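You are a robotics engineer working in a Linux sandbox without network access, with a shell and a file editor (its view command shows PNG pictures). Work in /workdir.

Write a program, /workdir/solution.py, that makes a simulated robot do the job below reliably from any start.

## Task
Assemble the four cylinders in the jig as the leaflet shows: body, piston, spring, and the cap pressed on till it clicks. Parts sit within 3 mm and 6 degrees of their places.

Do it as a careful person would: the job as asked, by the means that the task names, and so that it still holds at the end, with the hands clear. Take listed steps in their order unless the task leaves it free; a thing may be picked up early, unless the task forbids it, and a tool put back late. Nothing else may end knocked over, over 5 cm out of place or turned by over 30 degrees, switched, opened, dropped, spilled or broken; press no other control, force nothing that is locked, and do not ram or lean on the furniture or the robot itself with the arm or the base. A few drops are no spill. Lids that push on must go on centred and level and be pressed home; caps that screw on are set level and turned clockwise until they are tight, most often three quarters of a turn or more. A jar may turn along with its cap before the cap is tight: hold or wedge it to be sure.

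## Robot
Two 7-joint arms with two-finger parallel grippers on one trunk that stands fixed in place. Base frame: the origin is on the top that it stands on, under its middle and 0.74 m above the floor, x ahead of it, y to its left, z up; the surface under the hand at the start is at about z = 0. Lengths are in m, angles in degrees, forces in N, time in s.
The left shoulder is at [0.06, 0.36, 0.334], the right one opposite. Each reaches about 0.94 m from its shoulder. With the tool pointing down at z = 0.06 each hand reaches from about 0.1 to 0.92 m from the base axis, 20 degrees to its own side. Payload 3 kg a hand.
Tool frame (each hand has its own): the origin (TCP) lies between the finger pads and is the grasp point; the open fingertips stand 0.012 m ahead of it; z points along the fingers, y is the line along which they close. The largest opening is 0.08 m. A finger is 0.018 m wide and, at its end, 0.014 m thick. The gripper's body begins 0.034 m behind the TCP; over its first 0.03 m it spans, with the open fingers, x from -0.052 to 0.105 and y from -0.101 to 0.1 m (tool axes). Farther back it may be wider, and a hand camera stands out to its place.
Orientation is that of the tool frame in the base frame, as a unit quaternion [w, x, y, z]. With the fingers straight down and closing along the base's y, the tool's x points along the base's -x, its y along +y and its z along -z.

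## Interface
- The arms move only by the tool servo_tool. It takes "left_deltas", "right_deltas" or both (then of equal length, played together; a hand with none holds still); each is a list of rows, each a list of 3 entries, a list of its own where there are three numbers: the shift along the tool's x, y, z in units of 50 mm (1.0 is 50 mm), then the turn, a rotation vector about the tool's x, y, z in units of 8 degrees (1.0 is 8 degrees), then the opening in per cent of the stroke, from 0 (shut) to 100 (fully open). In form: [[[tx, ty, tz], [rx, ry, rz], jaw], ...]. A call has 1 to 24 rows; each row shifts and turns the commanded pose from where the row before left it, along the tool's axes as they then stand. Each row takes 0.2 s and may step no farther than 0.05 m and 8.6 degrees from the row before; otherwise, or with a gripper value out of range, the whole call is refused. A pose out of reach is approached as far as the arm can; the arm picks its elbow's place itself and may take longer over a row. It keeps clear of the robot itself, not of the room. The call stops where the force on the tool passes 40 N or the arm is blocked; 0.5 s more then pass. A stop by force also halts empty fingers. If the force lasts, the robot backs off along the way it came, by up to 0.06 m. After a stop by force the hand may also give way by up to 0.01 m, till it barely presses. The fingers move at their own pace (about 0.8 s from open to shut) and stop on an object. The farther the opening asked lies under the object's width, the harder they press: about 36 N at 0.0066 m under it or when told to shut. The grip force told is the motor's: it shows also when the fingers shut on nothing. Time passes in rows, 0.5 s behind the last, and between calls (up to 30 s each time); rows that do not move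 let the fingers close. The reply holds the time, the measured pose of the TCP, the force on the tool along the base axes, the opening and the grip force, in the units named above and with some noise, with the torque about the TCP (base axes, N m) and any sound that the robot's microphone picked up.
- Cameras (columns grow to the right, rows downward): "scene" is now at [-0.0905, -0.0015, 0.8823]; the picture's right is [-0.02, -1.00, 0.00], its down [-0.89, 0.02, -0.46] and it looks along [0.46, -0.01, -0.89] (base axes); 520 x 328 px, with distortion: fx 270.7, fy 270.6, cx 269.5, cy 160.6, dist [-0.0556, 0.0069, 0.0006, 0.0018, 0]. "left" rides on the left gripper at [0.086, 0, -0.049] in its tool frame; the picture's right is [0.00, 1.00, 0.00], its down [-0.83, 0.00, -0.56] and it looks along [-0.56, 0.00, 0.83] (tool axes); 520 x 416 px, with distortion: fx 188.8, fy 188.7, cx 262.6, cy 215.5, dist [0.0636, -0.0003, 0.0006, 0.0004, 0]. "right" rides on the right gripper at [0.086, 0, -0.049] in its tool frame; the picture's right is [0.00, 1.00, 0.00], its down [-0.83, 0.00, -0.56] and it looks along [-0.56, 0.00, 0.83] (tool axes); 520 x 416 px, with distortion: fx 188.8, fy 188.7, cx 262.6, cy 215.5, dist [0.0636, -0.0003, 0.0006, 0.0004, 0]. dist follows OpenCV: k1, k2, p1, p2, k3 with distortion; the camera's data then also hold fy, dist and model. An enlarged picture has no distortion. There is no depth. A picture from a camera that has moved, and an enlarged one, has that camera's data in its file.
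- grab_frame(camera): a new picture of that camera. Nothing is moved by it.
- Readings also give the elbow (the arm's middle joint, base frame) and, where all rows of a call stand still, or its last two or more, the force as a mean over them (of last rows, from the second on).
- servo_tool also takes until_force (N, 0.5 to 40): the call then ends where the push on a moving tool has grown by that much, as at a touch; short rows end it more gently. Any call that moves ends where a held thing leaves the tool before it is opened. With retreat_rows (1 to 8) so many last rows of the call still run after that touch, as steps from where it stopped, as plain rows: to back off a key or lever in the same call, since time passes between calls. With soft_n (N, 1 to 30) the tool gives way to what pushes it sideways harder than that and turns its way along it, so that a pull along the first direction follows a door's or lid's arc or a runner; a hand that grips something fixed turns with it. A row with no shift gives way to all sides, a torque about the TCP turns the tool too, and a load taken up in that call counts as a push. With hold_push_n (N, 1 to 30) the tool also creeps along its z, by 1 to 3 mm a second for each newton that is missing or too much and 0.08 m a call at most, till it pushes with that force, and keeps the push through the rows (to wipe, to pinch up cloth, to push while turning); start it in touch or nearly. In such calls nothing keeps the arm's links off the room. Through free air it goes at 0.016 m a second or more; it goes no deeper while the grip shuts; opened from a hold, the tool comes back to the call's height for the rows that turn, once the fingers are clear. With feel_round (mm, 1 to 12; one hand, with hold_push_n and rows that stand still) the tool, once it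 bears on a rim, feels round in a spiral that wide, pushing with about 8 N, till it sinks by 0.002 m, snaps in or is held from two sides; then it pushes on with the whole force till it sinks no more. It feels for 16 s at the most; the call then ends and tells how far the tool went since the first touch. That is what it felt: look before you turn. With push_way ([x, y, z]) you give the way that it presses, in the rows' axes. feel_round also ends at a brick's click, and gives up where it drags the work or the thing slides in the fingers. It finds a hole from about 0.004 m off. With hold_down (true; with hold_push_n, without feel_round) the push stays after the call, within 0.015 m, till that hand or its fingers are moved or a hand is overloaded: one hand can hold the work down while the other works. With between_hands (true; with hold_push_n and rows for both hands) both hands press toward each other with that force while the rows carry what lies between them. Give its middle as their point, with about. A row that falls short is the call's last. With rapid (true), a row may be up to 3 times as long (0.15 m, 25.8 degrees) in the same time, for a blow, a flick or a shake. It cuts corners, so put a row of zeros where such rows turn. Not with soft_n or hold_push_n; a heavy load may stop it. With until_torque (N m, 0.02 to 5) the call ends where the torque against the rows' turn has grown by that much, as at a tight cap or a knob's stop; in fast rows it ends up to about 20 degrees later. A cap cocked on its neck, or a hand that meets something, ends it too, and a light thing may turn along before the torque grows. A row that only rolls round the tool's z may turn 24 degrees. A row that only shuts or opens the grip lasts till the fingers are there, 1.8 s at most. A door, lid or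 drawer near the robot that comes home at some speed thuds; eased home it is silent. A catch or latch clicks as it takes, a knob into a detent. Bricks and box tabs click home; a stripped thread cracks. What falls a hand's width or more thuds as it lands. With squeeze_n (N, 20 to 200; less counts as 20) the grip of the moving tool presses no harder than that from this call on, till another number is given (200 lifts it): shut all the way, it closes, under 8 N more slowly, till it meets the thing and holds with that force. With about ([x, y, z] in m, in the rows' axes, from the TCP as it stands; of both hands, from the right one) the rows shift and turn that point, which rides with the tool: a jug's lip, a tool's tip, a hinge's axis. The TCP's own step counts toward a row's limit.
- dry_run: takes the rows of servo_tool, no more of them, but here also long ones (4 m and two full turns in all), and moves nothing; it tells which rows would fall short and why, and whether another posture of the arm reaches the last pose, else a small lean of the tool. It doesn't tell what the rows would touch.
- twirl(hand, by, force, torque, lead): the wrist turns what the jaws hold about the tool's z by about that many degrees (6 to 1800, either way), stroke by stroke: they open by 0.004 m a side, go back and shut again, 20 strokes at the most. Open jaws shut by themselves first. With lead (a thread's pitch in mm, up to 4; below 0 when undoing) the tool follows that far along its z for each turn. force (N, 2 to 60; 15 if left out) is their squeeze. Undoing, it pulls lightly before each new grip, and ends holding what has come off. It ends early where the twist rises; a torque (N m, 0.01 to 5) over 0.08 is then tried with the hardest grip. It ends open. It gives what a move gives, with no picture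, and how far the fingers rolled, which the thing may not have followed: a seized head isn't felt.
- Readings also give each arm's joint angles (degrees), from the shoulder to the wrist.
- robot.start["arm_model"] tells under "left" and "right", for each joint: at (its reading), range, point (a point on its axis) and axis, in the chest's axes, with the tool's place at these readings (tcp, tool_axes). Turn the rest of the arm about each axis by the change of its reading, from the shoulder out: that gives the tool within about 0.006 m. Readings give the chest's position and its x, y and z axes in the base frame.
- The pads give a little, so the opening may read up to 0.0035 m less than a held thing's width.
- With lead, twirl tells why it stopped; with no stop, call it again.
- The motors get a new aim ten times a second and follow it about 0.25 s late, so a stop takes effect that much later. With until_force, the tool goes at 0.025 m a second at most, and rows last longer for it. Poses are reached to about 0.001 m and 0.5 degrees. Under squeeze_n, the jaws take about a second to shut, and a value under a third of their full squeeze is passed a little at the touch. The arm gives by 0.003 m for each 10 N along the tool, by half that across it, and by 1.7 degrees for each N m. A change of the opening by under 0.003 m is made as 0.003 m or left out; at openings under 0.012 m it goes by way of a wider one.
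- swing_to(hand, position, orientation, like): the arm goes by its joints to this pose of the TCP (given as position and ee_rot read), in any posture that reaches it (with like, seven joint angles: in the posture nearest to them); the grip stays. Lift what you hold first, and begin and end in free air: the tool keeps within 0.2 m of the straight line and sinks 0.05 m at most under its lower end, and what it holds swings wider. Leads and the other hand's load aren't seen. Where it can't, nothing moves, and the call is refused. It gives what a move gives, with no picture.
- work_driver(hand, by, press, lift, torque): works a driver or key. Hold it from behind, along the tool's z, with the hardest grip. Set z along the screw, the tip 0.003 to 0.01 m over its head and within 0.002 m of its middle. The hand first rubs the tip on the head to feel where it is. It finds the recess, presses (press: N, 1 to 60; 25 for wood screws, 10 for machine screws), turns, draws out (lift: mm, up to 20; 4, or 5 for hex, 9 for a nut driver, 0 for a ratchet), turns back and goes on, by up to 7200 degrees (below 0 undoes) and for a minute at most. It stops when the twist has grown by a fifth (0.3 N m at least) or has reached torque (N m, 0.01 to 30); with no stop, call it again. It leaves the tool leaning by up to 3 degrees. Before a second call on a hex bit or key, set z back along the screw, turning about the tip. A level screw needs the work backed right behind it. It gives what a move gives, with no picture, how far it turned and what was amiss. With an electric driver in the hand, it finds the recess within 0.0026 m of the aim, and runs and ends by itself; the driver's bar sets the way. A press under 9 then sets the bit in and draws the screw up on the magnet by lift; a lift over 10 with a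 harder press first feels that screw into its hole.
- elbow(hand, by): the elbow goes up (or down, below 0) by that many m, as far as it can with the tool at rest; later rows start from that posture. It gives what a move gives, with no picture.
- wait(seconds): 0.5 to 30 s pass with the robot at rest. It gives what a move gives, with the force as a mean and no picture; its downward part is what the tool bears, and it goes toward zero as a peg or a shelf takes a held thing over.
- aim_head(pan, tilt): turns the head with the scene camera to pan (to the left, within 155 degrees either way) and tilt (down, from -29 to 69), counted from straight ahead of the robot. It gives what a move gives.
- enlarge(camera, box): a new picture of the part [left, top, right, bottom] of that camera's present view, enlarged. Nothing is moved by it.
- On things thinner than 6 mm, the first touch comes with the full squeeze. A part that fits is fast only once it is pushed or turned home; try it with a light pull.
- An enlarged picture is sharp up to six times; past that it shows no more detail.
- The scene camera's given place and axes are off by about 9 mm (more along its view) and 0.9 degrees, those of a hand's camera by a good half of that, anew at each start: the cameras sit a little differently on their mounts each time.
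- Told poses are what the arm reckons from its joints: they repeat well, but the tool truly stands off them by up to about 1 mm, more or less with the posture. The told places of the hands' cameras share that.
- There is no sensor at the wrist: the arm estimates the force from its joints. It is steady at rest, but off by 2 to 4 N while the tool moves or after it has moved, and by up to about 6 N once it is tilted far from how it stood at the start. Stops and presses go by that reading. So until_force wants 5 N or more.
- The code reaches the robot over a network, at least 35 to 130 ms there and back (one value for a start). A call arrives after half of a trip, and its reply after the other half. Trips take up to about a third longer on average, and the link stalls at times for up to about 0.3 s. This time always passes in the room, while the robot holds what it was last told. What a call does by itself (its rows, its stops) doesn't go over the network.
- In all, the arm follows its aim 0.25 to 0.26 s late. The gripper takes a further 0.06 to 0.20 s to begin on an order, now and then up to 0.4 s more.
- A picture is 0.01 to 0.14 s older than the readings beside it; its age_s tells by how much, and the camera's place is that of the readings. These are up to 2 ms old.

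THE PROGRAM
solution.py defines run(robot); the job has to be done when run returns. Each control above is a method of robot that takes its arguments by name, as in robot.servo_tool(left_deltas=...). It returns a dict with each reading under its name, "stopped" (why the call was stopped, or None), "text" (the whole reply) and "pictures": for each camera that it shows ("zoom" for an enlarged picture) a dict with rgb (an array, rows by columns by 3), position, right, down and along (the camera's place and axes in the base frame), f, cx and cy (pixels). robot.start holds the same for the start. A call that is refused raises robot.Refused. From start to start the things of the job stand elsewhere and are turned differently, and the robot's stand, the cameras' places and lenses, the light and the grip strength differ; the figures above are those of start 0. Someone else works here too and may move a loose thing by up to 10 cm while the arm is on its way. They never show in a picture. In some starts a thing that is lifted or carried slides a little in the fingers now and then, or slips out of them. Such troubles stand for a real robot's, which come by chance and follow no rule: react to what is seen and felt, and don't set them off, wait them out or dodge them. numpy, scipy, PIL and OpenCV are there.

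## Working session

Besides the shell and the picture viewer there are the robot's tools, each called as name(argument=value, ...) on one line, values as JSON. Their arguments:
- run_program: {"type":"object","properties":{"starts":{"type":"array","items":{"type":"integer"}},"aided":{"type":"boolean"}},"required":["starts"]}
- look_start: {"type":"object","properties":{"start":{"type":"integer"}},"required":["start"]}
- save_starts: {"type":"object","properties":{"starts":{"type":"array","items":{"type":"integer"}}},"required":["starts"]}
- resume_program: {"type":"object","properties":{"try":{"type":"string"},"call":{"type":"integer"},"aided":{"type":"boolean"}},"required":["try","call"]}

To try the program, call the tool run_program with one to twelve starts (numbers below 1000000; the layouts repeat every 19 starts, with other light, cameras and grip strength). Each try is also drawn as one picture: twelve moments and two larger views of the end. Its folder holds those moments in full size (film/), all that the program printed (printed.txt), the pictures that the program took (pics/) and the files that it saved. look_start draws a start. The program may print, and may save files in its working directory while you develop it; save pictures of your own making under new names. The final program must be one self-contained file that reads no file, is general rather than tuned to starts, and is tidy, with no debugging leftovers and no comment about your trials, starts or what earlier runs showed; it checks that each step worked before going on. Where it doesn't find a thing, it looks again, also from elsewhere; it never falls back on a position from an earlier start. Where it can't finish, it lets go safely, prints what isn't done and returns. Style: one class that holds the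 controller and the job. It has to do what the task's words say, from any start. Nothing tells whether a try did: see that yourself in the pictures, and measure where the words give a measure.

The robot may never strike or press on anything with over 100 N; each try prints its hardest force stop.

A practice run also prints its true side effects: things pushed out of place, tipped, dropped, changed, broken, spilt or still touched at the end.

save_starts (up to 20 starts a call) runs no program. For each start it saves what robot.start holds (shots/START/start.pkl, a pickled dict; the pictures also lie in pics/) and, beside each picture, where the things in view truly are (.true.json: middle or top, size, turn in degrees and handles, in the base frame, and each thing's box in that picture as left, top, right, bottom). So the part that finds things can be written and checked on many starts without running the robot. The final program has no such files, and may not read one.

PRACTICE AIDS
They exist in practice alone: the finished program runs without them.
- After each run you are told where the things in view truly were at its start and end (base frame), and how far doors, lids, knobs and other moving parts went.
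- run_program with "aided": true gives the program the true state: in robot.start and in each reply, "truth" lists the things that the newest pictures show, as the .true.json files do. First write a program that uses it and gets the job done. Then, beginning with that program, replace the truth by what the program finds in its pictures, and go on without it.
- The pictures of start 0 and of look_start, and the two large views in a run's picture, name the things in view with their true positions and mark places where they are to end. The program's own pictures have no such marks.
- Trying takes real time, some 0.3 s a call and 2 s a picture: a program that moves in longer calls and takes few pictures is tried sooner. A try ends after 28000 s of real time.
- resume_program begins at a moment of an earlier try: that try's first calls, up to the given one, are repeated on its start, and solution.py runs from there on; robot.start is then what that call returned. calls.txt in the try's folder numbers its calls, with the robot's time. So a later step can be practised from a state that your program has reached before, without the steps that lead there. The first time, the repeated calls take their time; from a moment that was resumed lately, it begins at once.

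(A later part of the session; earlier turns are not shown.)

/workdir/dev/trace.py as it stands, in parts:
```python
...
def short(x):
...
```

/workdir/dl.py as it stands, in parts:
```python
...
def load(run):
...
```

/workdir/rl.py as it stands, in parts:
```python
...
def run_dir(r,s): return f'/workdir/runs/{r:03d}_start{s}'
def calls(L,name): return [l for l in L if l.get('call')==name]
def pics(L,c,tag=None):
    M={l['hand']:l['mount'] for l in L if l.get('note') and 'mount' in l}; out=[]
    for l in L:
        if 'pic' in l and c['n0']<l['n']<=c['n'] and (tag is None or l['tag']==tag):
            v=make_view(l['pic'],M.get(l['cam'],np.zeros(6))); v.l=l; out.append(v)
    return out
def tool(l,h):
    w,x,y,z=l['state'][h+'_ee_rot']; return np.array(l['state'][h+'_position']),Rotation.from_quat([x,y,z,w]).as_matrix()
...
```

run_program(starts=[311,171,172,173,174,175,176,177,178,179,180,181], aided=true)

```text
start 311: the program ran to its end; ended at 842 s after 515 calls; force stops 0; side effects: none; picture: runs/051_start311/film.png
truly, at the start (base frame, m): black cylinder body middle [0.368, 0.18, 0.041], turned -90.0 degrees; small silver piston middle [0.33, -0.215, 0.024], turned -84.0 degrees; red cylinder body middle [0.458, 0.327, 0.017], turned -90.0 degrees; large black piston middle [0.211, -0.227, 0.024], turned -84.0 degrees; return spring middle [0.536, 0.281, 0.007], turned -65.0 degrees; silver cylinder body middle [0.314, 0.327, 0.017], turned -90.0 degrees; large black piston middle [0.39, -0.21, 0.024], turned -84.0 degrees; black cylinder body middle [0.386, 0.327, 0.017], turned -90.0 degrees; small silver piston middle [0.271, -0.221, 0.024], turned -84.0 degrees; blue end cap middle [0.288, -0.359, 0.01],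 turned -91.0 degrees; blue end cap middle [0.356, -0.36, 0.01], turned -91.0 degrees; blue end cap middle [0.424, -0.362, 0.01], turned -91.0 degrees; blue end cap middle [0.492, -0.363, 0.01], turned -91.0 degrees; leaflet middle [0.634, -0.082, 0.133], turned -89.0 degrees; pressure gauge middle [0.473, 0.437, 0.027], turned -90.0 degrees; green air coupling middle [0.473, 0.493, 0.027], turned -90.0 degrees
truly, at the end (base frame, m): black cylinder body middle [0.298, 0.082, 0.027], turned -105.0 degrees; return spring middle [0.298, 0.014, 0.029], turned 162.0 degrees; red cylinder body middle [0.299, 0.014, 0.027], turned -151.0 degrees; large black piston middle [0.299, -0.054, 0.037], turned -69.0 degrees; return spring middle [0.299, -0.12, 0.029], turned -82.0 degrees; silver cylinder body middle [0.298, -0.054, 0.027], turned -60.0 degrees; large black piston middle [0.299, 0.014, 0.037], turned -71.0 degrees; return spring middle [0.299, 0.083, 0.029], turned -69.0 degrees; black cylinder body middle [0.298, -0.122, 0.027], turned -26.0 degrees; small silver piston middle [0.299, -0.121, 0.037], turned -56.0 degrees; blue end cap middle [0.299, 0.082, 0.043], turned -106.0 degrees; blue end cap middle [0.299, 0.014, 0.043], turned -91.0 degrees; blue end cap middle [0.299, -0.054, 0.043], turned -136.0 degrees; blue end cap middle [0.299, -0.122, 0.043], turned -62.0 degrees
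stacks [4, 4, 4, 4] pressed [0, 1, 2, 3] calls 515 pics 135 time 842.1 bumps 0 measure@247

start 171: the program ran to its end; ended at 881 s after 551 calls; force stops 0; side effects: none; picture: runs/051_start171/film.png
truly, at the start (base frame, m): black cylinder body middle [0.368, 0.18, 0.041], turned -90.0 degrees; small silver piston middle [0.397, -0.223, 0.024], turned -91.0 degrees; return spring middle [0.39, 0.07, 0.007], turned 67.0 degrees; red cylinder body middle [0.431, 0.343, 0.017], turned -89.0 degrees; large black piston middle [0.277, -0.22, 0.024], turned -91.0 degrees; return spring middle [0.521, -0.101, 0.007], turned -16.0 degrees; silver cylinder body middle [0.287, 0.341, 0.017], turned -89.0 degrees; large black piston middle [0.457, -0.225, 0.024], turned -91.0 degrees; return spring middle [0.389, 0.241, 0.007], turned -171.0 degrees; black cylinder body middle [0.359, 0.342, 0.017], turned -89.0 degrees; small silver piston middle [0.337, -0.222, 0.024], turned -91.0 degrees; return spring middle [0.512, 0.03, 0.007], turned 144.0 degrees; blue end cap middle [0.219, -0.415, 0.01], turned -87.0 degrees; blue end cap middle [0.287, -0.412, 0.01], turned -87.0 degrees; blue end cap middle [0.355, -0.408, 0.01], turned -87.0 degrees; blue end cap middle [0.423, -0.405, 0.01], turned -87.0 degrees
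truly, at the end (base frame, m): black cylinder body middle [0.298, 0.081, 0.027], turned -136.0 degrees; small silver piston middle [0.298, -0.123, 0.037], turned -61.0 degrees; return spring middle [0.297, -0.124, 0.029], turned 112.0 degrees; red cylinder body middle [0.298, 0.014, 0.027], turned -133.0 degrees; return spring middle [0.296, -0.055, 0.029], turned 161.0 degrees; silver cylinder body middle [0.298, -0.054, 0.027], turned 76.0 degrees; large black piston middle [0.298, -0.054, 0.037], turned -118.0 degrees; return spring middle [0.298, 0.081, 0.029], turned -126.0 degrees; black cylinder body middle [0.298, -0.122, 0.027], turned 76.0 degrees; return spring middle [0.299, 0.014, 0.029], turned 174.0 degrees; blue end cap middle [0.298, -0.055, 0.043], turned -105.0 degrees; blue end cap middle [0.299, 0.014, 0.043], turned 78.0 degrees; blue end cap middle [0.299, 0.081, 0.043], turned 107.0 degrees; blue end cap middle [0.297, -0.123, 0.043], turned -102.0 degrees
stacks [4, 4, 4, 4] pressed [0, 1, 2, 3] calls 551 pics 139 time 880.9 bumps 0 grip@141 put_down@373

start 172: the program ran to its end; ended at 941 s after 567 calls; force stops 0; side effects: none; picture: runs/051_start172/film.png
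truly, at the start (base frame, m): black cylinder body middle [0.368, 0.28, 0.041], turned -90.0 degrees; small silver piston middle [0.357, -0.155, 0.024], turned -89.0 degrees; red cylinder body middle [0.533, 0.422, 0.017], turned -74.0 degrees; large black piston middle [0.237, -0.157, 0.024], turned -89.0 degrees; return spring middle [0.515, 0.033, 0.007], turned 80.0 degrees; silver cylinder body middle [0.394, 0.381, 0.017], turned -74.0 degrees; large black piston middle [0.417, -0.154, 0.024], turned -89.0 degrees; black cylinder body middle [0.464, 0.402, 0.017], turned -74.0 degrees; small silver piston middle [0.297, -0.156, 0.024], turned -89.0 degrees; blue end cap middle [0.183, -0.272, 0.01], turned -92.0 degrees; blue end cap middle [0.251, -0.275, 0.01], turned -92.0 degrees; blue end cap middle [0.319, -0.278, 0.01], turned -92.0 degrees; blue end cap middle [0.387, -0.281, 0.01], turned -92.0 degrees; leaflet middle [0.649, 0.011, 0.133], turned -89.0 degrees; pressure gauge middle [0.473, 0.537, 0.027], turned -90.0 degrees; green air coupling middle [0.473, 0.593, 0.027], turned -90.0 degrees
truly, at the end (base frame, m): black cylinder body middle [0.298, 0.182, 0.027], turned -90.0 degrees; small silver piston middle [0.298, -0.021, 0.037], turned -90.0 degrees; red cylinder body middle [0.298, 0.114, 0.027], turned -133.0 degrees; return spring middle [0.297, 0.116, 0.029], turned -65.0 degrees; silver cylinder body middle [0.297, 0.046, 0.027], turned -134.0 degrees; black cylinder body middle [0.298, -0.021, 0.027], turned -119.0 degrees; blue end cap middle [0.297, 0.046, 0.043], turned -32.0 degrees; blue end cap middle [0.299, 0.183, 0.043], turned -47.0 degrees; blue end cap middle [0.298, 0.114, 0.043], turned -45.0 degrees; blue end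 cap middle [0.298, -0.022, 0.043], turned -17.0 degrees
stacks [4, 4, 4, 4] pressed [0, 1, 2, 3] calls 567 pics 141 time 940.7 bumps 0 ease_off@326 ease_off@327 ease_off@328 ease_off@329 put_down@326 put_down@374

start 173: the program ran to its end; ended at 905 s after 553 calls; force stops 0; side effects: none; picture: runs/051_start173/film.png
truly, at the start (base frame, m): black cylinder body middle [0.368, -0.02, 0.041], turned -90.0 degrees; small silver piston middle [0.428, -0.44, 0.024], turned -89.0 degrees; return spring middle [0.437, 0.095, 0.01], turned -91.0 degrees; red cylinder body middle [0.405, 0.117, 0.017], turned -91.0 degrees; large black piston middle [0.308, -0.442, 0.024], turned -89.0 degrees; silver cylinder body middle [0.261, 0.119, 0.017], turned -91.0 degrees; large black piston middle [0.488, -0.44, 0.024], turned -89.0 degrees; return spring middle [0.483, -0.168, 0.007], turned 33.0 degrees; black cylinder body middle [0.333, 0.118, 0.017], turned -91.0 degrees; small silver piston middle [0.368, -0.441, 0.024], turned -89.0 degrees; return spring middle [0.507, -0.661, 0.007], turned 70.0 degrees; blue end cap middle [0.232, -0.559, 0.01], turned -98.0 degrees; blue end cap middle [0.299, -0.568, 0.01], turned -98.0 degrees; blue end cap middle [0.367, -0.577, 0.01], turned -98.0 degrees; blue end cap middle [0.434, -0.586, 0.01], turned -98.0 degrees; long green tray middle [0.398, -0.441, 0.005], turned -89.0 degrees
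truly, at the end (base frame, m): black cylinder body middle [0.298, -0.118, 0.027], turned -105.0 degrees; small silver piston middle [0.298, -0.322, 0.037], turned -74.0 degrees; return spring middle [0.298, -0.321, 0.029], turned 157.0 degrees; red cylinder body middle [0.299, -0.186, 0.027], turned -75.0 degrees; return spring middle [0.297, -0.118, 0.029], turned -131.0 degrees; silver cylinder body middle [0.298, -0.254, 0.027], turned -106.0 degrees; return spring middle [0.299, -0.186, 0.029], turned 17.0 degrees; black cylinder body middle [0.298, -0.322, 0.027], turned 100.0 degrees; blue end cap middle [0.298, -0.118, 0.043], turned -8.0 degrees; blue end cap middle [0.299, -0.186, 0.043], turned -18.0 degrees; blue end cap middle [0.298, -0.254, 0.043], turned -37.0 degrees; blue end cap middle [0.298, -0.322, 0.042], turned -53.0 degrees
stacks [4, 4, 4, 4] pressed [0, 1, 2, 3] calls 553 pics 134 time 905.0 bumps 0 put_down@343

start 174: the program ran to its end; ended at 920 s after 553 calls; force stops 0; side effects: none; picture: runs/051_start174/film.png
truly, at the start (base frame, m): black cylinder body middle [0.368, 0.18, 0.041], turned -90.0 degrees; small silver piston middle [0.318, -0.262, 0.024], turned -98.0 degrees; return spring middle [0.49, 0.386, 0.007], turned -73.0 degrees; red cylinder body middle [0.406, 0.308, 0.017], turned -96.0 degrees; large black piston middle [0.2, -0.244, 0.024], turned -98.0 degrees; silver cylinder body middle [0.263, 0.322, 0.017], turned -96.0 degrees; large black piston middle [0.378, -0.271, 0.024], turned -98.0 degrees; return spring middle [0.464, -0.088, 0.007], turned -82.0 degrees; black cylinder body middle [0.334, 0.315, 0.017], turned -96.0 degrees; small silver piston middle [0.259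, -0.253, 0.024], turned -98.0 degrees; blue end cap middle [0.272, -0.403, 0.01], turned -93.0 degrees; blue end cap middle [0.34, -0.407, 0.01], turned -93.0 degrees; blue end cap middle [0.408, -0.411, 0.01], turned -93.0 degrees; blue end cap middle [0.476, -0.415, 0.01], turned -93.0 degrees; leaflet middle [0.642, -0.08, 0.133], turned -90.0 degrees; pressure gauge middle [0.473, 0.437, 0.027], turned -90.0 degrees
truly, at the end (base frame, m): black cylinder body middle [0.298, 0.082, 0.027], turned -108.0 degrees; small silver piston middle [0.299, -0.123, 0.037], turned -95.0 degrees; return spring middle [0.3, -0.122, 0.029], turned -118.0 degrees; red cylinder body middle [0.298, 0.014, 0.027], turned -140.0 degrees; silver cylinder body middle [0.298, -0.054, 0.027], turned -36.0 degrees; return spring middle [0.298, -0.053, 0.029], turned -111.0 degrees; black cylinder body middle [0.298, -0.122, 0.027], turned -150.0 degrees; return spring middle [0.299, 0.082, 0.029], turned -20.0 degrees; blue end cap middle [0.298, 0.081, 0.043], turned -138.0 degrees; blue end cap middle [0.299, 0.013, 0.043], turned 164.0 degrees; blue end cap middle [0.298, -0.054, 0.043], turned -78.0 degrees; blue end cap middle [0.298, -0.122, 0.042], turned -19.0 degrees
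stacks [4, 4, 4, 4] pressed [0, 1, 2, 3] calls 553 pics 149 time 919.9 bumps 0 grip@115 measure@195 examine@204 examine@212

start 175: the program ran to its end; ended at 1635 s after 1275 calls; force stops 0; side effects: none; picture: runs/051_start175/film.png
truly, at the start (base frame, m): black cylinder body middle [0.368, 0.23, 0.041], turned -90.0 degrees; small silver piston middle [0.346, -0.186, 0.024], turned -85.0 degrees; red cylinder body middle [0.361, 0.339, 0.017], turned -108.0 degrees; large black piston middle [0.227, -0.196, 0.024], turned -85.0 degrees; return spring middle [0.506, 0.133, 0.007], turned 158.0 degrees; silver cylinder body middle [0.224, 0.382, 0.017], turned -108.0 degrees; large black piston middle [0.406, -0.181, 0.024], turned -85.0 degrees; black cylinder body middle [0.292, 0.36, 0.017], turned -108.0 degrees; small silver piston middle [0.287, -0.191, 0.024], turned -85.0 degrees; blue end cap middle [0.285, -0.318, 0.01], turned -101.0 degrees; blue end cap middle [0.352, -0.331, 0.01], turned -101.0 degrees; blue end cap middle [0.419, -0.344, 0.01], turned -101.0 degrees; blue end cap middle [0.485, -0.357, 0.01], turned -101.0 degrees; pressure gauge middle [0.473, 0.487, 0.027], turned -90.0 degrees; leaflet middle [0.647, -0.027, 0.133], turned -91.0 degrees; green air coupling middle [0.473, 0.543, 0.027], turned -90.0 degrees
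truly, at the end (base frame, m): black cylinder body middle [0.298, 0.132, 0.027], turned -91.0 degrees; small silver piston middle [0.298, 0.132, 0.037], turned -55.0 degrees; red cylinder body middle [0.297, 0.064, 0.027], turned -63.0 degrees; large black piston middle [0.298, -0.003, 0.037], turned -40.0 degrees; return spring middle [0.299, -0.003, 0.029], turned 142.0 degrees; silver cylinder body middle [0.298, -0.004, 0.027], turned -77.0 degrees; large black piston middle [0.297, 0.064, 0.037], turned -106.0 degrees; return spring middle [0.299, 0.132, 0.029], turned 160.0 degrees; black cylinder body middle [0.299, -0.072, 0.027], turned -62.0 degrees; small silver piston middle [0.299, -0.072, 0.037], turned -71.0 degrees; return spring middle [0.295, -0.07, 0.056], turned -92.0 degrees; blue end cap middle [0.298, 0.133, 0.043], turned -177.0 degrees; blue end cap middle [0.297, 0.064, 0.043], turned -12.0 degrees; blue end cap middle [0.298, -0.004, 0.043], turned -26.0 degrees; blue end cap middle [0.485, -0.357, 0.01], turned -101.0 degrees
Not done: cylinder 4 from the left lacks spring, cap.
stacks [4, 4, 4, 2] pressed [0, 1, 2] calls 1275 pics 478 time 1635.2 bumps 0 grip@211 measure@402 examine@402 measure@416 examine@416 measure@480 examine@480 measure@482 examine@482 measure@484 examine@484 measure@486 examine@486 search_l@393 search_a@488 measure@575 examine@575 measure@589 examine@589 measure@650 examine@650 measure@653 examine@653 measure@655 examine@655 measure@657 examine@657 search_l@569 search_a@659 measure@742 examine@742 measure@756 examine@756 measure@821 examine@821 measure@823 examine@823 measure@825 examine@825 measure@827 examine@827 search_l@734 search_a@829 measure@914 examine@914 measure@928 examine@928 measure@942 examine@942 measure@993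 examine@993 measure@995 examine@995 measure@997 examine@997 measure@999 examine@999 search_l@908 search_a@1001 measure@1088 examine@1088 measure@1102 examine@1102 measure@1163 examine@1163 measure@1165 examine@1165 measure@1167 examine@1167 measure@1169 examine@1169 search_l@1080

start 176: the program ran to its end; ended at 982 s after 600 calls; force stops 0; side effects: none; picture: runs/051_start176/film.png
truly, at the start (base frame, m): black cylinder body middle [0.388, 0.181, 0.043], turned 93.0 degrees; small silver piston middle [0.404, -0.262, 0.024], turned -90.0 degrees; red cylinder body middle [0.469, 0.305, 0.017], turned -80.0 degrees; large black piston middle [0.284, -0.261, 0.024], turned -90.0 degrees; return spring middle [0.484, -0.006, 0.007], turned 131.0 degrees; silver cylinder body middle [0.327, 0.28, 0.017], turned -80.0 degrees; large black piston middle [0.464, -0.262, 0.024], turned -90.0 degrees; return spring middle [0.575, -0.365, 0.007], turned 88.0 degrees; black cylinder body middle [0.398, 0.292, 0.017], turned -80.0 degrees; small silver piston middle [0.344, -0.261, 0.024], turned -90.0 degrees; blue end cap middle [0.316, -0.39, 0.01], turned -89.0 degrees; blue end cap middle [0.384, -0.389, 0.01], turned -89.0 degrees; blue end cap middle [0.452, -0.387, 0.01], turned -89.0 degrees; blue end cap middle [0.52, -0.386, 0.01], turned -89.0 degrees; leaflet middle [0.642, -0.08, 0.133], turned -90.0 degrees; pressure gauge middle [0.473, 0.437, 0.027], turned -90.0 degrees
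truly, at the end (base frame, m): black cylinder body middle [0.297, 0.082, 0.027], turned 106.0 degrees; small silver piston middle [0.298, -0.122, 0.037], turned -91.0 degrees; return spring middle [0.296, 0.082, 0.029], turned 136.0 degrees; red cylinder body middle [0.298, 0.015, 0.027], turned 11.0 degrees; return spring middle [0.299, 0.015, 0.029], turned 86.0 degrees; silver cylinder body middle [0.297, -0.054, 0.027], turned -65.0 degrees; large black piston middle [0.297, -0.053, 0.037], turned -150.0 degrees; black cylinder body middle [0.297, -0.122, 0.027], turned -121.0 degrees; blue end cap middle [0.297, 0.083, 0.043], turned -2.0 degrees; blue end cap middle [0.298, 0.015, 0.043], turned -44.0 degrees; blue end cap middle [0.297, -0.054, 0.043], turned -29.0 degrees; blue end cap middle [0.297, -0.122, 0.042], turned -14.0 degrees
stacks [4, 4, 4, 4] pressed [0, 1, 2, 3] calls 600 pics 150 time 982.0 bumps 0 put_down@316 grip@352 put_down@381 measure@420 examine@420 put_down@432

start 177: the program ran to its end; ended at 824 s after 517 calls; force stops 0; side effects: none; picture: runs/051_start177/film.png
truly, at the start (base frame, m): black cylinder body middle [0.375, 0.281, 0.041], turned -85.0 degrees; small silver piston middle [0.339, -0.136, 0.024], turned -80.0 degrees; return spring middle [0.313, -0.173, 0.011], turned -156.0 degrees; red cylinder body middle [0.444, 0.42, 0.017], turned -68.0 degrees; large black piston middle [0.221, -0.157, 0.024], turned -80.0 degrees; return spring middle [0.515, 0.184, 0.007], turned -172.0 degrees; silver cylinder body middle [0.31, 0.366, 0.017], turned -68.0 degrees; large black piston middle [0.398, -0.126, 0.024], turned -80.0 degrees; return spring middle [0.467, -0.059, 0.007],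 turned -96.0 degrees; black cylinder body middle [0.377, 0.393, 0.017], turned -68.0 degrees; small silver piston middle [0.28, -0.147, 0.024], turned -80.0 degrees; return spring middle [0.369, 0.03, 0.007], turned 33.0 degrees; blue end cap middle [0.232, -0.309, 0.01], turned -81.0 degrees; blue end cap middle [0.299, -0.298, 0.01], turned -81.0 degrees; blue end cap middle [0.366, -0.287, 0.01], turned -81.0 degrees; blue end cap middle [0.434, -0.276, 0.01], turned -81.0 degrees
truly, at the end (base frame, m): black cylinder body middle [0.298, 0.182, 0.027], turned -84.0 degrees; return spring middle [0.299, -0.023, 0.029], turned -171.0 degrees; red cylinder body middle [0.298, 0.114, 0.027], turned -128.0 degrees; return spring middle [0.298, 0.115, 0.029], turned 126.0 degrees; silver cylinder body middle [0.298, 0.046, 0.027], turned -23.0 degrees; return spring middle [0.297, 0.047, 0.029], turned -65.0 degrees; black cylinder body middle [0.299, -0.022, 0.027], turned 138.0 degrees; small silver piston middle [0.299, -0.023, 0.037], turned -36.0 degrees; return spring middle [0.298, 0.184, 0.029], turned 39.0 degrees; blue end cap middle [0.299, -0.022, 0.043], turned -66.0 degrees; blue end cap middle [0.298, 0.114, 0.042], turned -111.0 degrees; blue end cap middle [0.298, 0.182, 0.042], turned 114.0 degrees; blue end cap middle [0.299, 0.047, 0.043], turned -21.0 degrees
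stacks [4, 4, 4, 4] pressed [0, 1, 2, 3] calls 517 pics 129 time 824.0 bumps 0 ease_off@163

start 178: the program ran to its end; ended at 816 s after 516 calls; force stops 0; side effects: none; picture: runs/051_start178/film.png
truly, at the start (base frame, m): black cylinder body middle [0.368, 0.18, 0.041], turned -90.0 degrees; small silver piston middle [0.33, -0.215, 0.024], turned -84.0 degrees; red cylinder body middle [0.458, 0.327, 0.017], turned -90.0 degrees; large black piston middle [0.211, -0.227, 0.024], turned -84.0 degrees; return spring middle [0.536, 0.281, 0.007], turned -65.0 degrees; silver cylinder body middle [0.314, 0.327, 0.017], turned -90.0 degrees; large black piston middle [0.39, -0.21, 0.024], turned -84.0 degrees; black cylinder body middle [0.386, 0.327, 0.017], turned -90.0 degrees; small silver piston middle [0.271, -0.221, 0.024], turned -84.0 degrees; blue end cap middle [0.288, -0.359, 0.01], turned -91.0 degrees; blue end cap middle [0.356, -0.36, 0.01], turned -91.0 degrees; blue end cap middle [0.424, -0.362, 0.01], turned -91.0 degrees; blue end cap middle [0.492, -0.363, 0.01], turned -91.0 degrees; leaflet middle [0.634, -0.082, 0.133], turned -89.0 degrees; pressure gauge middle [0.473, 0.437, 0.027], turned -90.0 degrees; spring holder middle [0.413, -0.02, 0.009], turned -90.0 degrees
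truly, at the end (base frame, m): black cylinder body middle [0.298, 0.082, 0.027], turned -91.0 degrees; return spring middle [0.298, 0.015, 0.029], turned 179.0 degrees; red cylinder body middle [0.298, 0.014, 0.027], turned -47.0 degrees; return spring middle [0.297, -0.121, 0.029], turned -110.0 degrees; silver cylinder body middle [0.298, -0.053, 0.027], turned 74.0 degrees; large black piston middle [0.298, 0.014, 0.037], turned -116.0 degrees; return spring middle [0.299, 0.082, 0.029], turned -53.0 degrees; black cylinder body middle [0.298, -0.122, 0.027], turned 104.0 degrees; small silver piston middle [0.297, -0.122, 0.037], turned -86.0 degrees; blue end cap middle [0.299, 0.082, 0.043], turned -123.0 degrees; blue end cap middle [0.298, 0.014, 0.043], turned -136.0 degrees; blue end cap middle [0.298, -0.054, 0.043], turned -92.0 degrees; blue end cap middle [0.298, -0.122, 0.042], turned 179.0 degrees
stacks [4, 4, 4, 4] pressed [0, 1, 2, 3] calls 516 pics 130 time 816.5 bumps 0

start 179: the program ran to its end; ended at 911 s after 523 calls; force stops 0; side effects: none; picture: runs/051_start179/film.png
truly, at the start (base frame, m): black cylinder body middle [0.368, 0.23, 0.041], turned -90.0 degrees; small silver piston middle [0.426, -0.205, 0.024], turned -94.0 degrees; red cylinder body middle [0.431, 0.362, 0.017], turned -95.0 degrees; large black piston middle [0.307, -0.196, 0.024], turned -94.0 degrees; return spring middle [0.486, 0.268, 0.011], turned 65.0 degrees; silver cylinder body middle [0.287, 0.375, 0.017], turned -95.0 degrees; large black piston middle [0.486, -0.21, 0.024], turned -94.0 degrees; return spring middle [0.418, 0.146, 0.007], turned -122.0 degrees; black cylinder body middle [0.359, 0.369, 0.017],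 turned -95.0 degrees; small silver piston middle [0.367, -0.201, 0.024], turned -94.0 degrees; blue end cap middle [0.271, -0.335, 0.01], turned -101.0 degrees; blue end cap middle [0.338, -0.348, 0.01], turned -101.0 degrees; blue end cap middle [0.405, -0.361, 0.01], turned -101.0 degrees; blue end cap middle [0.471, -0.374, 0.01], turned -101.0 degrees; leaflet middle [0.642, -0.03, 0.133], turned -90.0 degrees; pressure gauge middle [0.473, 0.487, 0.027], turned -90.0 degrees
truly, at the end (base frame, m): black cylinder body middle [0.298, 0.133, 0.027], turned -74.0 degrees; small silver piston middle [0.298, -0.072, 0.037], turned -125.0 degrees; return spring middle [0.297, 0.064, 0.029], turned -17.0 degrees; red cylinder body middle [0.298, 0.063, 0.027], turned -109.0 degrees; silver cylinder body middle [0.298, -0.004, 0.027], turned -62.0 degrees; return spring middle [0.296, 0.132, 0.029], turned -136.0 degrees; black cylinder body middle [0.298, -0.072, 0.027], turned -111.0 degrees; return spring middle [0.299, -0.072, 0.029], turned 113.0 degrees; blue end cap middle [0.298, 0.133, 0.043], turned -162.0 degrees; blue end cap middle [0.298, 0.063, 0.043], turned -87.0 degrees; blue end cap middle [0.298, -0.005, 0.043], turned -101.0 degrees; blue end cap middle [0.298, -0.072, 0.042], turned -117.0 degrees
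stacks [4, 4, 4, 4] pressed [0, 1, 2, 3] calls 523 pics 132 time 911.4 bumps 0 put_down@352

start 180: the program ran to its end; ended at 938 s after 588 calls; force stops 0; side effects: none; picture: runs/051_start180/film.png
truly, at the start (base frame, m): black cylinder body middle [0.318, 0.28, 0.041], turned -90.0 degrees; small silver piston middle [0.31, -0.155, 0.024], turned -90.0 degrees; red cylinder body middle [0.456, 0.389, 0.017], turned -91.0 degrees; large black piston middle [0.19, -0.155, 0.024], turned -90.0 degrees; silver cylinder body middle [0.312, 0.391, 0.017], turned -91.0 degrees; large black piston middle [0.37, -0.154, 0.024], turned -90.0 degrees; return spring middle [0.446, 0.102, 0.007], turned 20.0 degrees; black cylinder body middle [0.384, 0.39, 0.017], turned -91.0 degrees; small silver piston middle [0.25, -0.155, 0.024], turned -90.0 degrees; blue end cap middle [0.212, -0.305, 0.01], turned -81.0 degrees; blue end cap middle [0.279, -0.294, 0.01], turned -81.0 degrees; blue end cap middle [0.347, -0.284, 0.01], turned -81.0 degrees; blue end cap middle [0.414, -0.274, 0.01], turned -81.0 degrees; leaflet middle [0.592, 0.02, 0.133], turned -90.0 degrees; pressure gauge middle [0.423, 0.537, 0.027], turned -90.0 degrees; spring holder middle [0.363, 0.08, 0.009], turned -90.0 degrees
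truly, at the end (base frame, m): black cylinder body middle [0.248, 0.182, 0.027], turned -116.0 degrees; small silver piston middle [0.249, -0.022, 0.037], turned -45.0 degrees; return spring middle [0.248, 0.046, 0.029], turned 130.0 degrees; red cylinder body middle [0.248, 0.114, 0.027], turned -165.0 degrees; return spring middle [0.247, 0.183, 0.029], turned -169.0 degrees; silver cylinder body middle [0.248, 0.047, 0.027], turned 14.0 degrees; large black piston middle [0.248, 0.047, 0.037], turned -30.0 degrees; return spring middle [0.248, 0.114, 0.029], turned 35.0 degrees; black cylinder body middle [0.249, -0.022, 0.027], turned 75.0 degrees; return spring middle [0.249, -0.023, 0.029], turned 129.0 degrees; blue end cap middle [0.248, 0.047, 0.042], turned -126.0 degrees; blue end cap middle [0.247, 0.114, 0.043], turned -66.0 degrees; blue end cap middle [0.248, 0.182, 0.043], turned -81.0 degrees; blue end cap middle [0.248, -0.022, 0.043], turned -51.0 degrees
stacks [4, 4, 4, 4] pressed [0, 1, 2, 3] calls 588 pics 148 time 937.8 bumps 0 measure@357 examine@357 measure@365 examine@365 put_down@417

start 181: the program ran to its end; ended at 886 s after 551 calls; force stops 0; side effects: none; picture: runs/051_start181/film.png
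truly, at the start (base frame, m): black cylinder body middle [0.368, 0.28, 0.041], turned -90.0 degrees; small silver piston middle [0.402, -0.134, 0.024], turned -85.0 degrees; red cylinder body middle [0.404, 0.429, 0.017], turned -84.0 degrees; large black piston middle [0.283, -0.145, 0.024], turned -85.0 degrees; return spring middle [0.417, -0.073, 0.007], turned 0.0 degrees; silver cylinder body middle [0.261, 0.414, 0.017], turned -84.0 degrees; large black piston middle [0.462, -0.129, 0.024], turned -85.0 degrees; return spring middle [0.485, -0.067, 0.007], turned -156.0 degrees; black cylinder body middle [0.332, 0.421, 0.017], turned -84.0 degrees; small silver piston middle [0.343, -0.139, 0.024], turned -85.0 degrees; blue end cap middle [0.22, -0.279, 0.01], turned -110.0 degrees; blue end cap middle [0.284, -0.302, 0.01], turned -110.0 degrees; blue end cap middle [0.348, -0.326, 0.01], turned -110.0 degrees; blue end cap middle [0.412, -0.349, 0.01], turned -110.0 degrees; leaflet middle [0.642, 0.02, 0.133], turned -90.0 degrees; pressure gauge middle [0.473, 0.537, 0.027], turned -90.0 degrees
truly, at the end (base frame, m): black cylinder body middle [0.298, 0.182, 0.027], turned -91.0 degrees; small silver piston middle [0.297, -0.023, 0.037], turned -55.0 degrees; return spring middle [0.298, 0.184, 0.029], turned -93.0 degrees; red cylinder body middle [0.298, 0.114, 0.027], turned -145.0 degrees; return spring middle [0.297, 0.048, 0.029], turned -10.0 degrees; silver cylinder body middle [0.298, 0.047, 0.027], turned 15.0 degrees; large black piston middle [0.298, 0.047, 0.037], turned -56.0 degrees; return spring middle [0.297, -0.022, 0.029], turned 146.0 degrees; black cylinder body middle [0.298, -0.022, 0.027], turned 127.0 degrees; blue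 end cap middle [0.298, 0.183, 0.043], turned -75.0 degrees; blue end cap middle [0.298, 0.114, 0.043], turned 85.0 degrees; blue end cap middle [0.298, 0.047, 0.043], turned -95.0 degrees; blue end cap middle [0.297, -0.023, 0.043], turned -34.0 degrees
stacks [4, 4, 4, 4] pressed [0, 1, 2, 3] calls 551 pics 139 time 885.9 bumps 0 put_down@368
```

```bash
cd /workdir && cat tr.sh; ./tr.sh 51 175 365 396 | cut -c1-330; echo ======; ./tr.sh 51 172 315 345 | cut -c1-300; echo ======; ./tr.sh 51 177 150 170 | cut -c1-300; python3 pm.py 51 175 372 402 5; cp o.png a1.png; python3 pm.py 51 175 478 490 5; python3 -c "
import cv2,numpy as np
cv2.imwrite('o.png',np.vstack([cv2.imread('a1.png'),cv2.imread('o.png')]))"
```

```text
#!/bin/bash
# tr.sh run start from to
grep -v " plan\| lower\|leave_on\|servo_tool.*changed by\|search_seats\|add_part\|REFUSED\|measure.*<seat\|line_up" /workdir/runs/$(printf %03d $1)_start$2/trace.txt | awk -v a=$3 -v b=$4 '{match($0,/#[0-9]+/); n=substr($0,RSTART+1,RLENGTH-1)+0; if(n>=a&&n<=b)print}' | grep -v " pick" | sed 's/cpu[0-9.]* //; s/ t=[0-9]*//; s/ax\[0.0, 0.0, 1.0\]/UP/g; s/, q\[[^]]*\]//; s/^ *//; s/measure\[\(left\|right\), \[<[^>]*>\], [^]]*\]/measure \1/; s/grip\[<[^>]*>,/grip[/; s/search_near\[[^]]*\]\]/search_near/; s/-> None //; s/\([0-9]\{2,\}\)\.[0-9]/\1/g' | cut -c1-${5:-200}
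#369-371 measure[left, [<black body [298, -71, 14] UP>, <silver piston [298, -71, 17] UP>], 0.0060, -59696] -> [<black body [298, -71, 14] UP>, <silver piston [298, -71, 17] UP>] | off truth [-0.3, 0.
#369-376 insert[left, 3] -> True
#393-488 search_lost[spring, [296, -72, 68]] NOT FOUND
======
#315-326 grip[ left, [136, -212, 16], R(yaw -77 tilt -20)] held <spring [-9.7, 1.8, 13] ax[0.91, -0.26, -0.33]> holds True
#326-327 ease_off[left] -> None
#327-328 ease_off[left] -> None
#328-329 ease_off[left] -> None
#329-331 ease_off[left] -> None
#326-339 put_down[left] held <spring [-9.7, 1.8, 13] ax[0.91, -0.26, -0.33]> tilt 46 lean 28 at [499, -220, 21]
#340-348 search_lost[spring, [499, -220, 21]] found
======
#151-158 insert[left, 1] -> True
#163-164 ease_off[left] -> None
#167-171 measure right -> [<silver body [309, 366, 3.7] UP>] | off truth [-1.0, 0.7, -0.8] tilt 0
```

View /workdir/o.png

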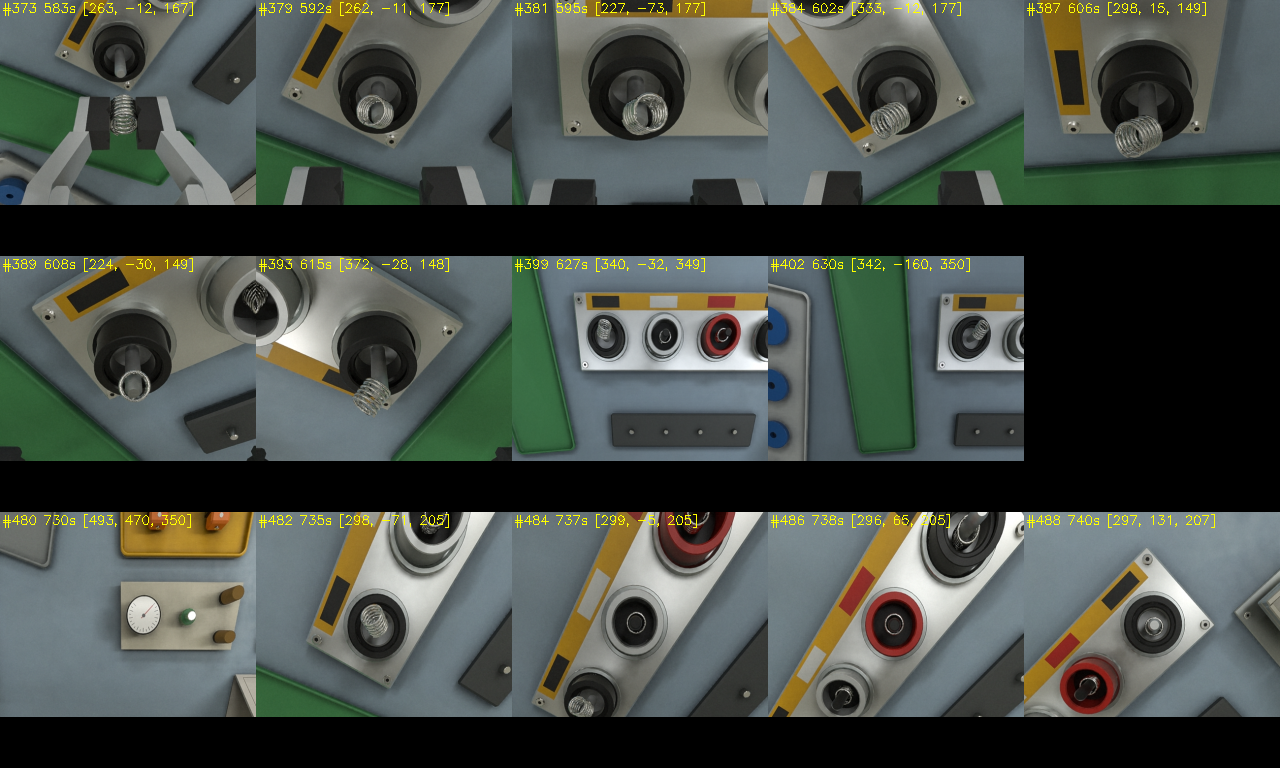

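```bash
cd /workdir && awk '{match($0,/#[0-9]+/); n=substr($0,RSTART+1,RLENGTH-1)+0; if(n>=358&&n<=394)print}' runs/051_start175/trace.txt | cut -c1-420; python3 - <<'EOF'
from rl import *
L=load(run_dir(51,175))
for l in L:
    if 366<=l['n']<=381:
        if l.get('reply'): s=l['state']; print(l['n'],s['left_position'],short(tool(l,'left')[1]),s['left_ft_force'],s['left_opening'],s['left_grip_force'],str(s['stopped'])[:60])
        if 'pic' in l: print(l['n'],[(t['name'][-6:],t['centre'],t['tilt'],t['yaw']) for t in l['truth'] if abs(t['centre'][1]+0.071)<0.02 and abs(t['centre'][0]-0.298)<0.03])
c=[c for c in calls(L,'line_up') if c['n']==373][0]; v=pics(L,c)[0]; cv2.imwrite('o.png',bgr(v,2))
EOF
```

```text
  #358-361 t=562 cpu0.1 leave_on[left, 2] -> None
    #361-361 t=562 cpu1.0 plan_grasp -> [left, [444.4, -217.7, 20.2], R(yaw -120 tilt 15), q[60, 55, -1, 81, -15, 53, -51]]
    #361-363 t=565 cpu0.3 measure[left, [<spring [444.4, -217.7, 0.0] ax[0.0, 0.0, 1.0]>], 0.0180, -120.0000, q[60, 55, -1, 81, -15, 53, -51]] -> [<spring [446.9, -216.4, 0.0] ax[0.0, 0.0, 1.0]>] | off truth [0.9, -0.4, -10.0] tilt 0
    #363-363 t=565 cpu0.7 plan_grasp -> [left, [446.9, -216.4, 20.2], R(yaw -30 tilt 15), q[54, 58, 1, 72, 6, 63, 21]]
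      #365-367 t=576 cpu0.0 lower -> 0.0008 F=[0.1, 0.6, -0.8]
    #363-369 t=579 cpu0.1 grip[<spring [446.9, -216.4, 0.0] ax[0.0, 0.0, 1.0]>, left, [446.9, -216.4, 20.2], R(yaw -30 tilt 15), q[54, 58, 1, 72, 6, 63, 21]] -> None held <spring [-5.2, -0.0, 20.3] ax[0.26, 0.0, -0.97]> holds True
  #361-369 t=579 cpu2.1 pick[<spring [444.4, -217.7, 0.0] ax[0.0, 0.0, 1.0]>, 3] -> left held <spring [-5.2, -0.0, 20.3] ax[0.26, 0.0, -0.97]> holds True
    #369-371 t=580 cpu0.2 measure[left, [<black body [298.5, -71.6, 14.0] ax[0.0, 0.0, 1.0]>, <silver piston [298.5, -71.6, 17.0] ax[0.0, 0.0, 1.0]>], 0.0060, -59.9696, q[61, 25, 0, 127, 0, 43, 1]] -> [<black body [298.7, -71.9, 14.0] ax[0.0, 0.0, 1.0]>, <silver piston [298.7, -71.9, 17.0] ax[0.0, 0.0, 1.0]>] | off truth [-0.3, 0.1, -0.5] tilt 0
    #372-373 t=583 cpu0.1 line_up -> [298.7, -71.9, 14.0] held <spring [-5.2, 0.8, 20.3] ax[0.26, 0.0, -0.97]> holds True | off truth [1.4, -1.5, -8.3] tilt 0 was <spring [-5.2, -0.0, 20.3] ax[0.26, 0.0, -0.97]> shift [-0.0, -0.0, -0.0]
  #376 servo_tool t=588.8 left p=[0.297, -0.0727, 0.0685] F=[0.8, -0.3, 3.1] op=0.0125/24.6 q=[ 45.  25.  16. 127. -10.  44.   8.] stop=stopped in row 16 (left hand): the force on the tool changed by as muc []
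    #374-376 t=589 cpu0.0 lower -> 0.0075 F=[0.8, -0.3, 3.1]
  #369-376 t=589 cpu0.6 insert[left, 3] -> True
  #376-384 t=602 cpu0.4 leave_on[left, 3] -> None
  #384-393 t=615 cpu0.4 search_seats[left, spring, [296.9, -72.6, 68.2]] -> None stacks [3, 3, 3, 2] clicked []
  #393-488 t=740 cpu6.9 search_lost[spring, [296.9, -72.6, 68.2]] -> None NOT FOUND
#361-488 t=740 cpu10.5 add_part[3] -> None stacks [3, 3, 3, 2] clicked []
366 [0.4506, -0.2185, 0.0369] R(yaw -30 tilt 15) [0.6, -1.2, 0.0] 0.0273 0.0 None
367 [0.4467, -0.2171, 0.021] R(yaw -30 tilt 15) [0.1, 0.6, -0.8] 0.0273 0.2 None
368 [0.4469, -0.2174, 0.0222] R(yaw -30 tilt 15) [-0.7, 0.5, 1.7] 0.0125 23.8 None
369 [0.452, -0.2199, 0.0588] R(yaw -30 tilt 15) [0.7, 1.1, -0.8] 0.0125 23.8 None
370 [0.3384, -0.1395, 0.126] R(yaw -60 tilt 8) [0.5, 0.0, 0.8] 0.0125 23.9 None
371 [('r body', [0.299, -0.072, 0.027], 0, -62.0), ('piston', [0.299, -0.073, 0.037], 0, -71.0)]
372 [0.2987, -0.0731, 0.0977] R(yaw -60 tilt 15) [-0.1, -2.3, -0.8] 0.0125 23.4 None
373 [('r body', [0.299, -0.072, 0.027], 0, -62.0), ('piston', [0.299, -0.073, 0.037], 0, -71.0), ('spring', [0.298, -0.071, 0.092], 0, -84.0)]
374 [0.2988, -0.0717, 0.0976] R(yaw -60 tilt 15) [0.3, -1.7, -1.2] 0.0125 24.1 None
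375 [0.2976, -0.0727, 0.0828] R(yaw -60 tilt 14) [0.4, 0.1, -0.4] 0.0125 23.7 None
376 [0.297, -0.0727, 0.0685] R(yaw -60 tilt 15) [0.8, -0.3, 3.1] 0.0125 24.6 stopped in row 16 (left hand): the force on the tool changed
377 [0.2969, -0.0726, 0.0682] R(yaw -60 tilt 15) [0.6, -0.1, 1.0] 0.0246 0.0 None
378 [0.2969, -0.0723, 0.1079] R(yaw -60 tilt 15) [1.5, -0.3, -0.3] 0.0246 0.0 None
379 [('r body', [0.299, -0.072, 0.027], 0, -62.0), ('piston', [0.299, -0.072, 0.037], 0, -71.0), ('spring', [0.295, -0.07, 0.056], 44, -92.0)]
380 [0.2973, -0.0719, 0.1075] R(yaw 0 tilt 15) [-0.6, -0.8, 0.3] 0.0246 0.1 None
381 [('r body', [0.299, -0.072, 0.027], 0, -62.0), ('piston', [0.299, -0.072, 0.037], 0, -71.0), ('spring', [0.295, -0.07, 0.056], 44, -92.0)]
```

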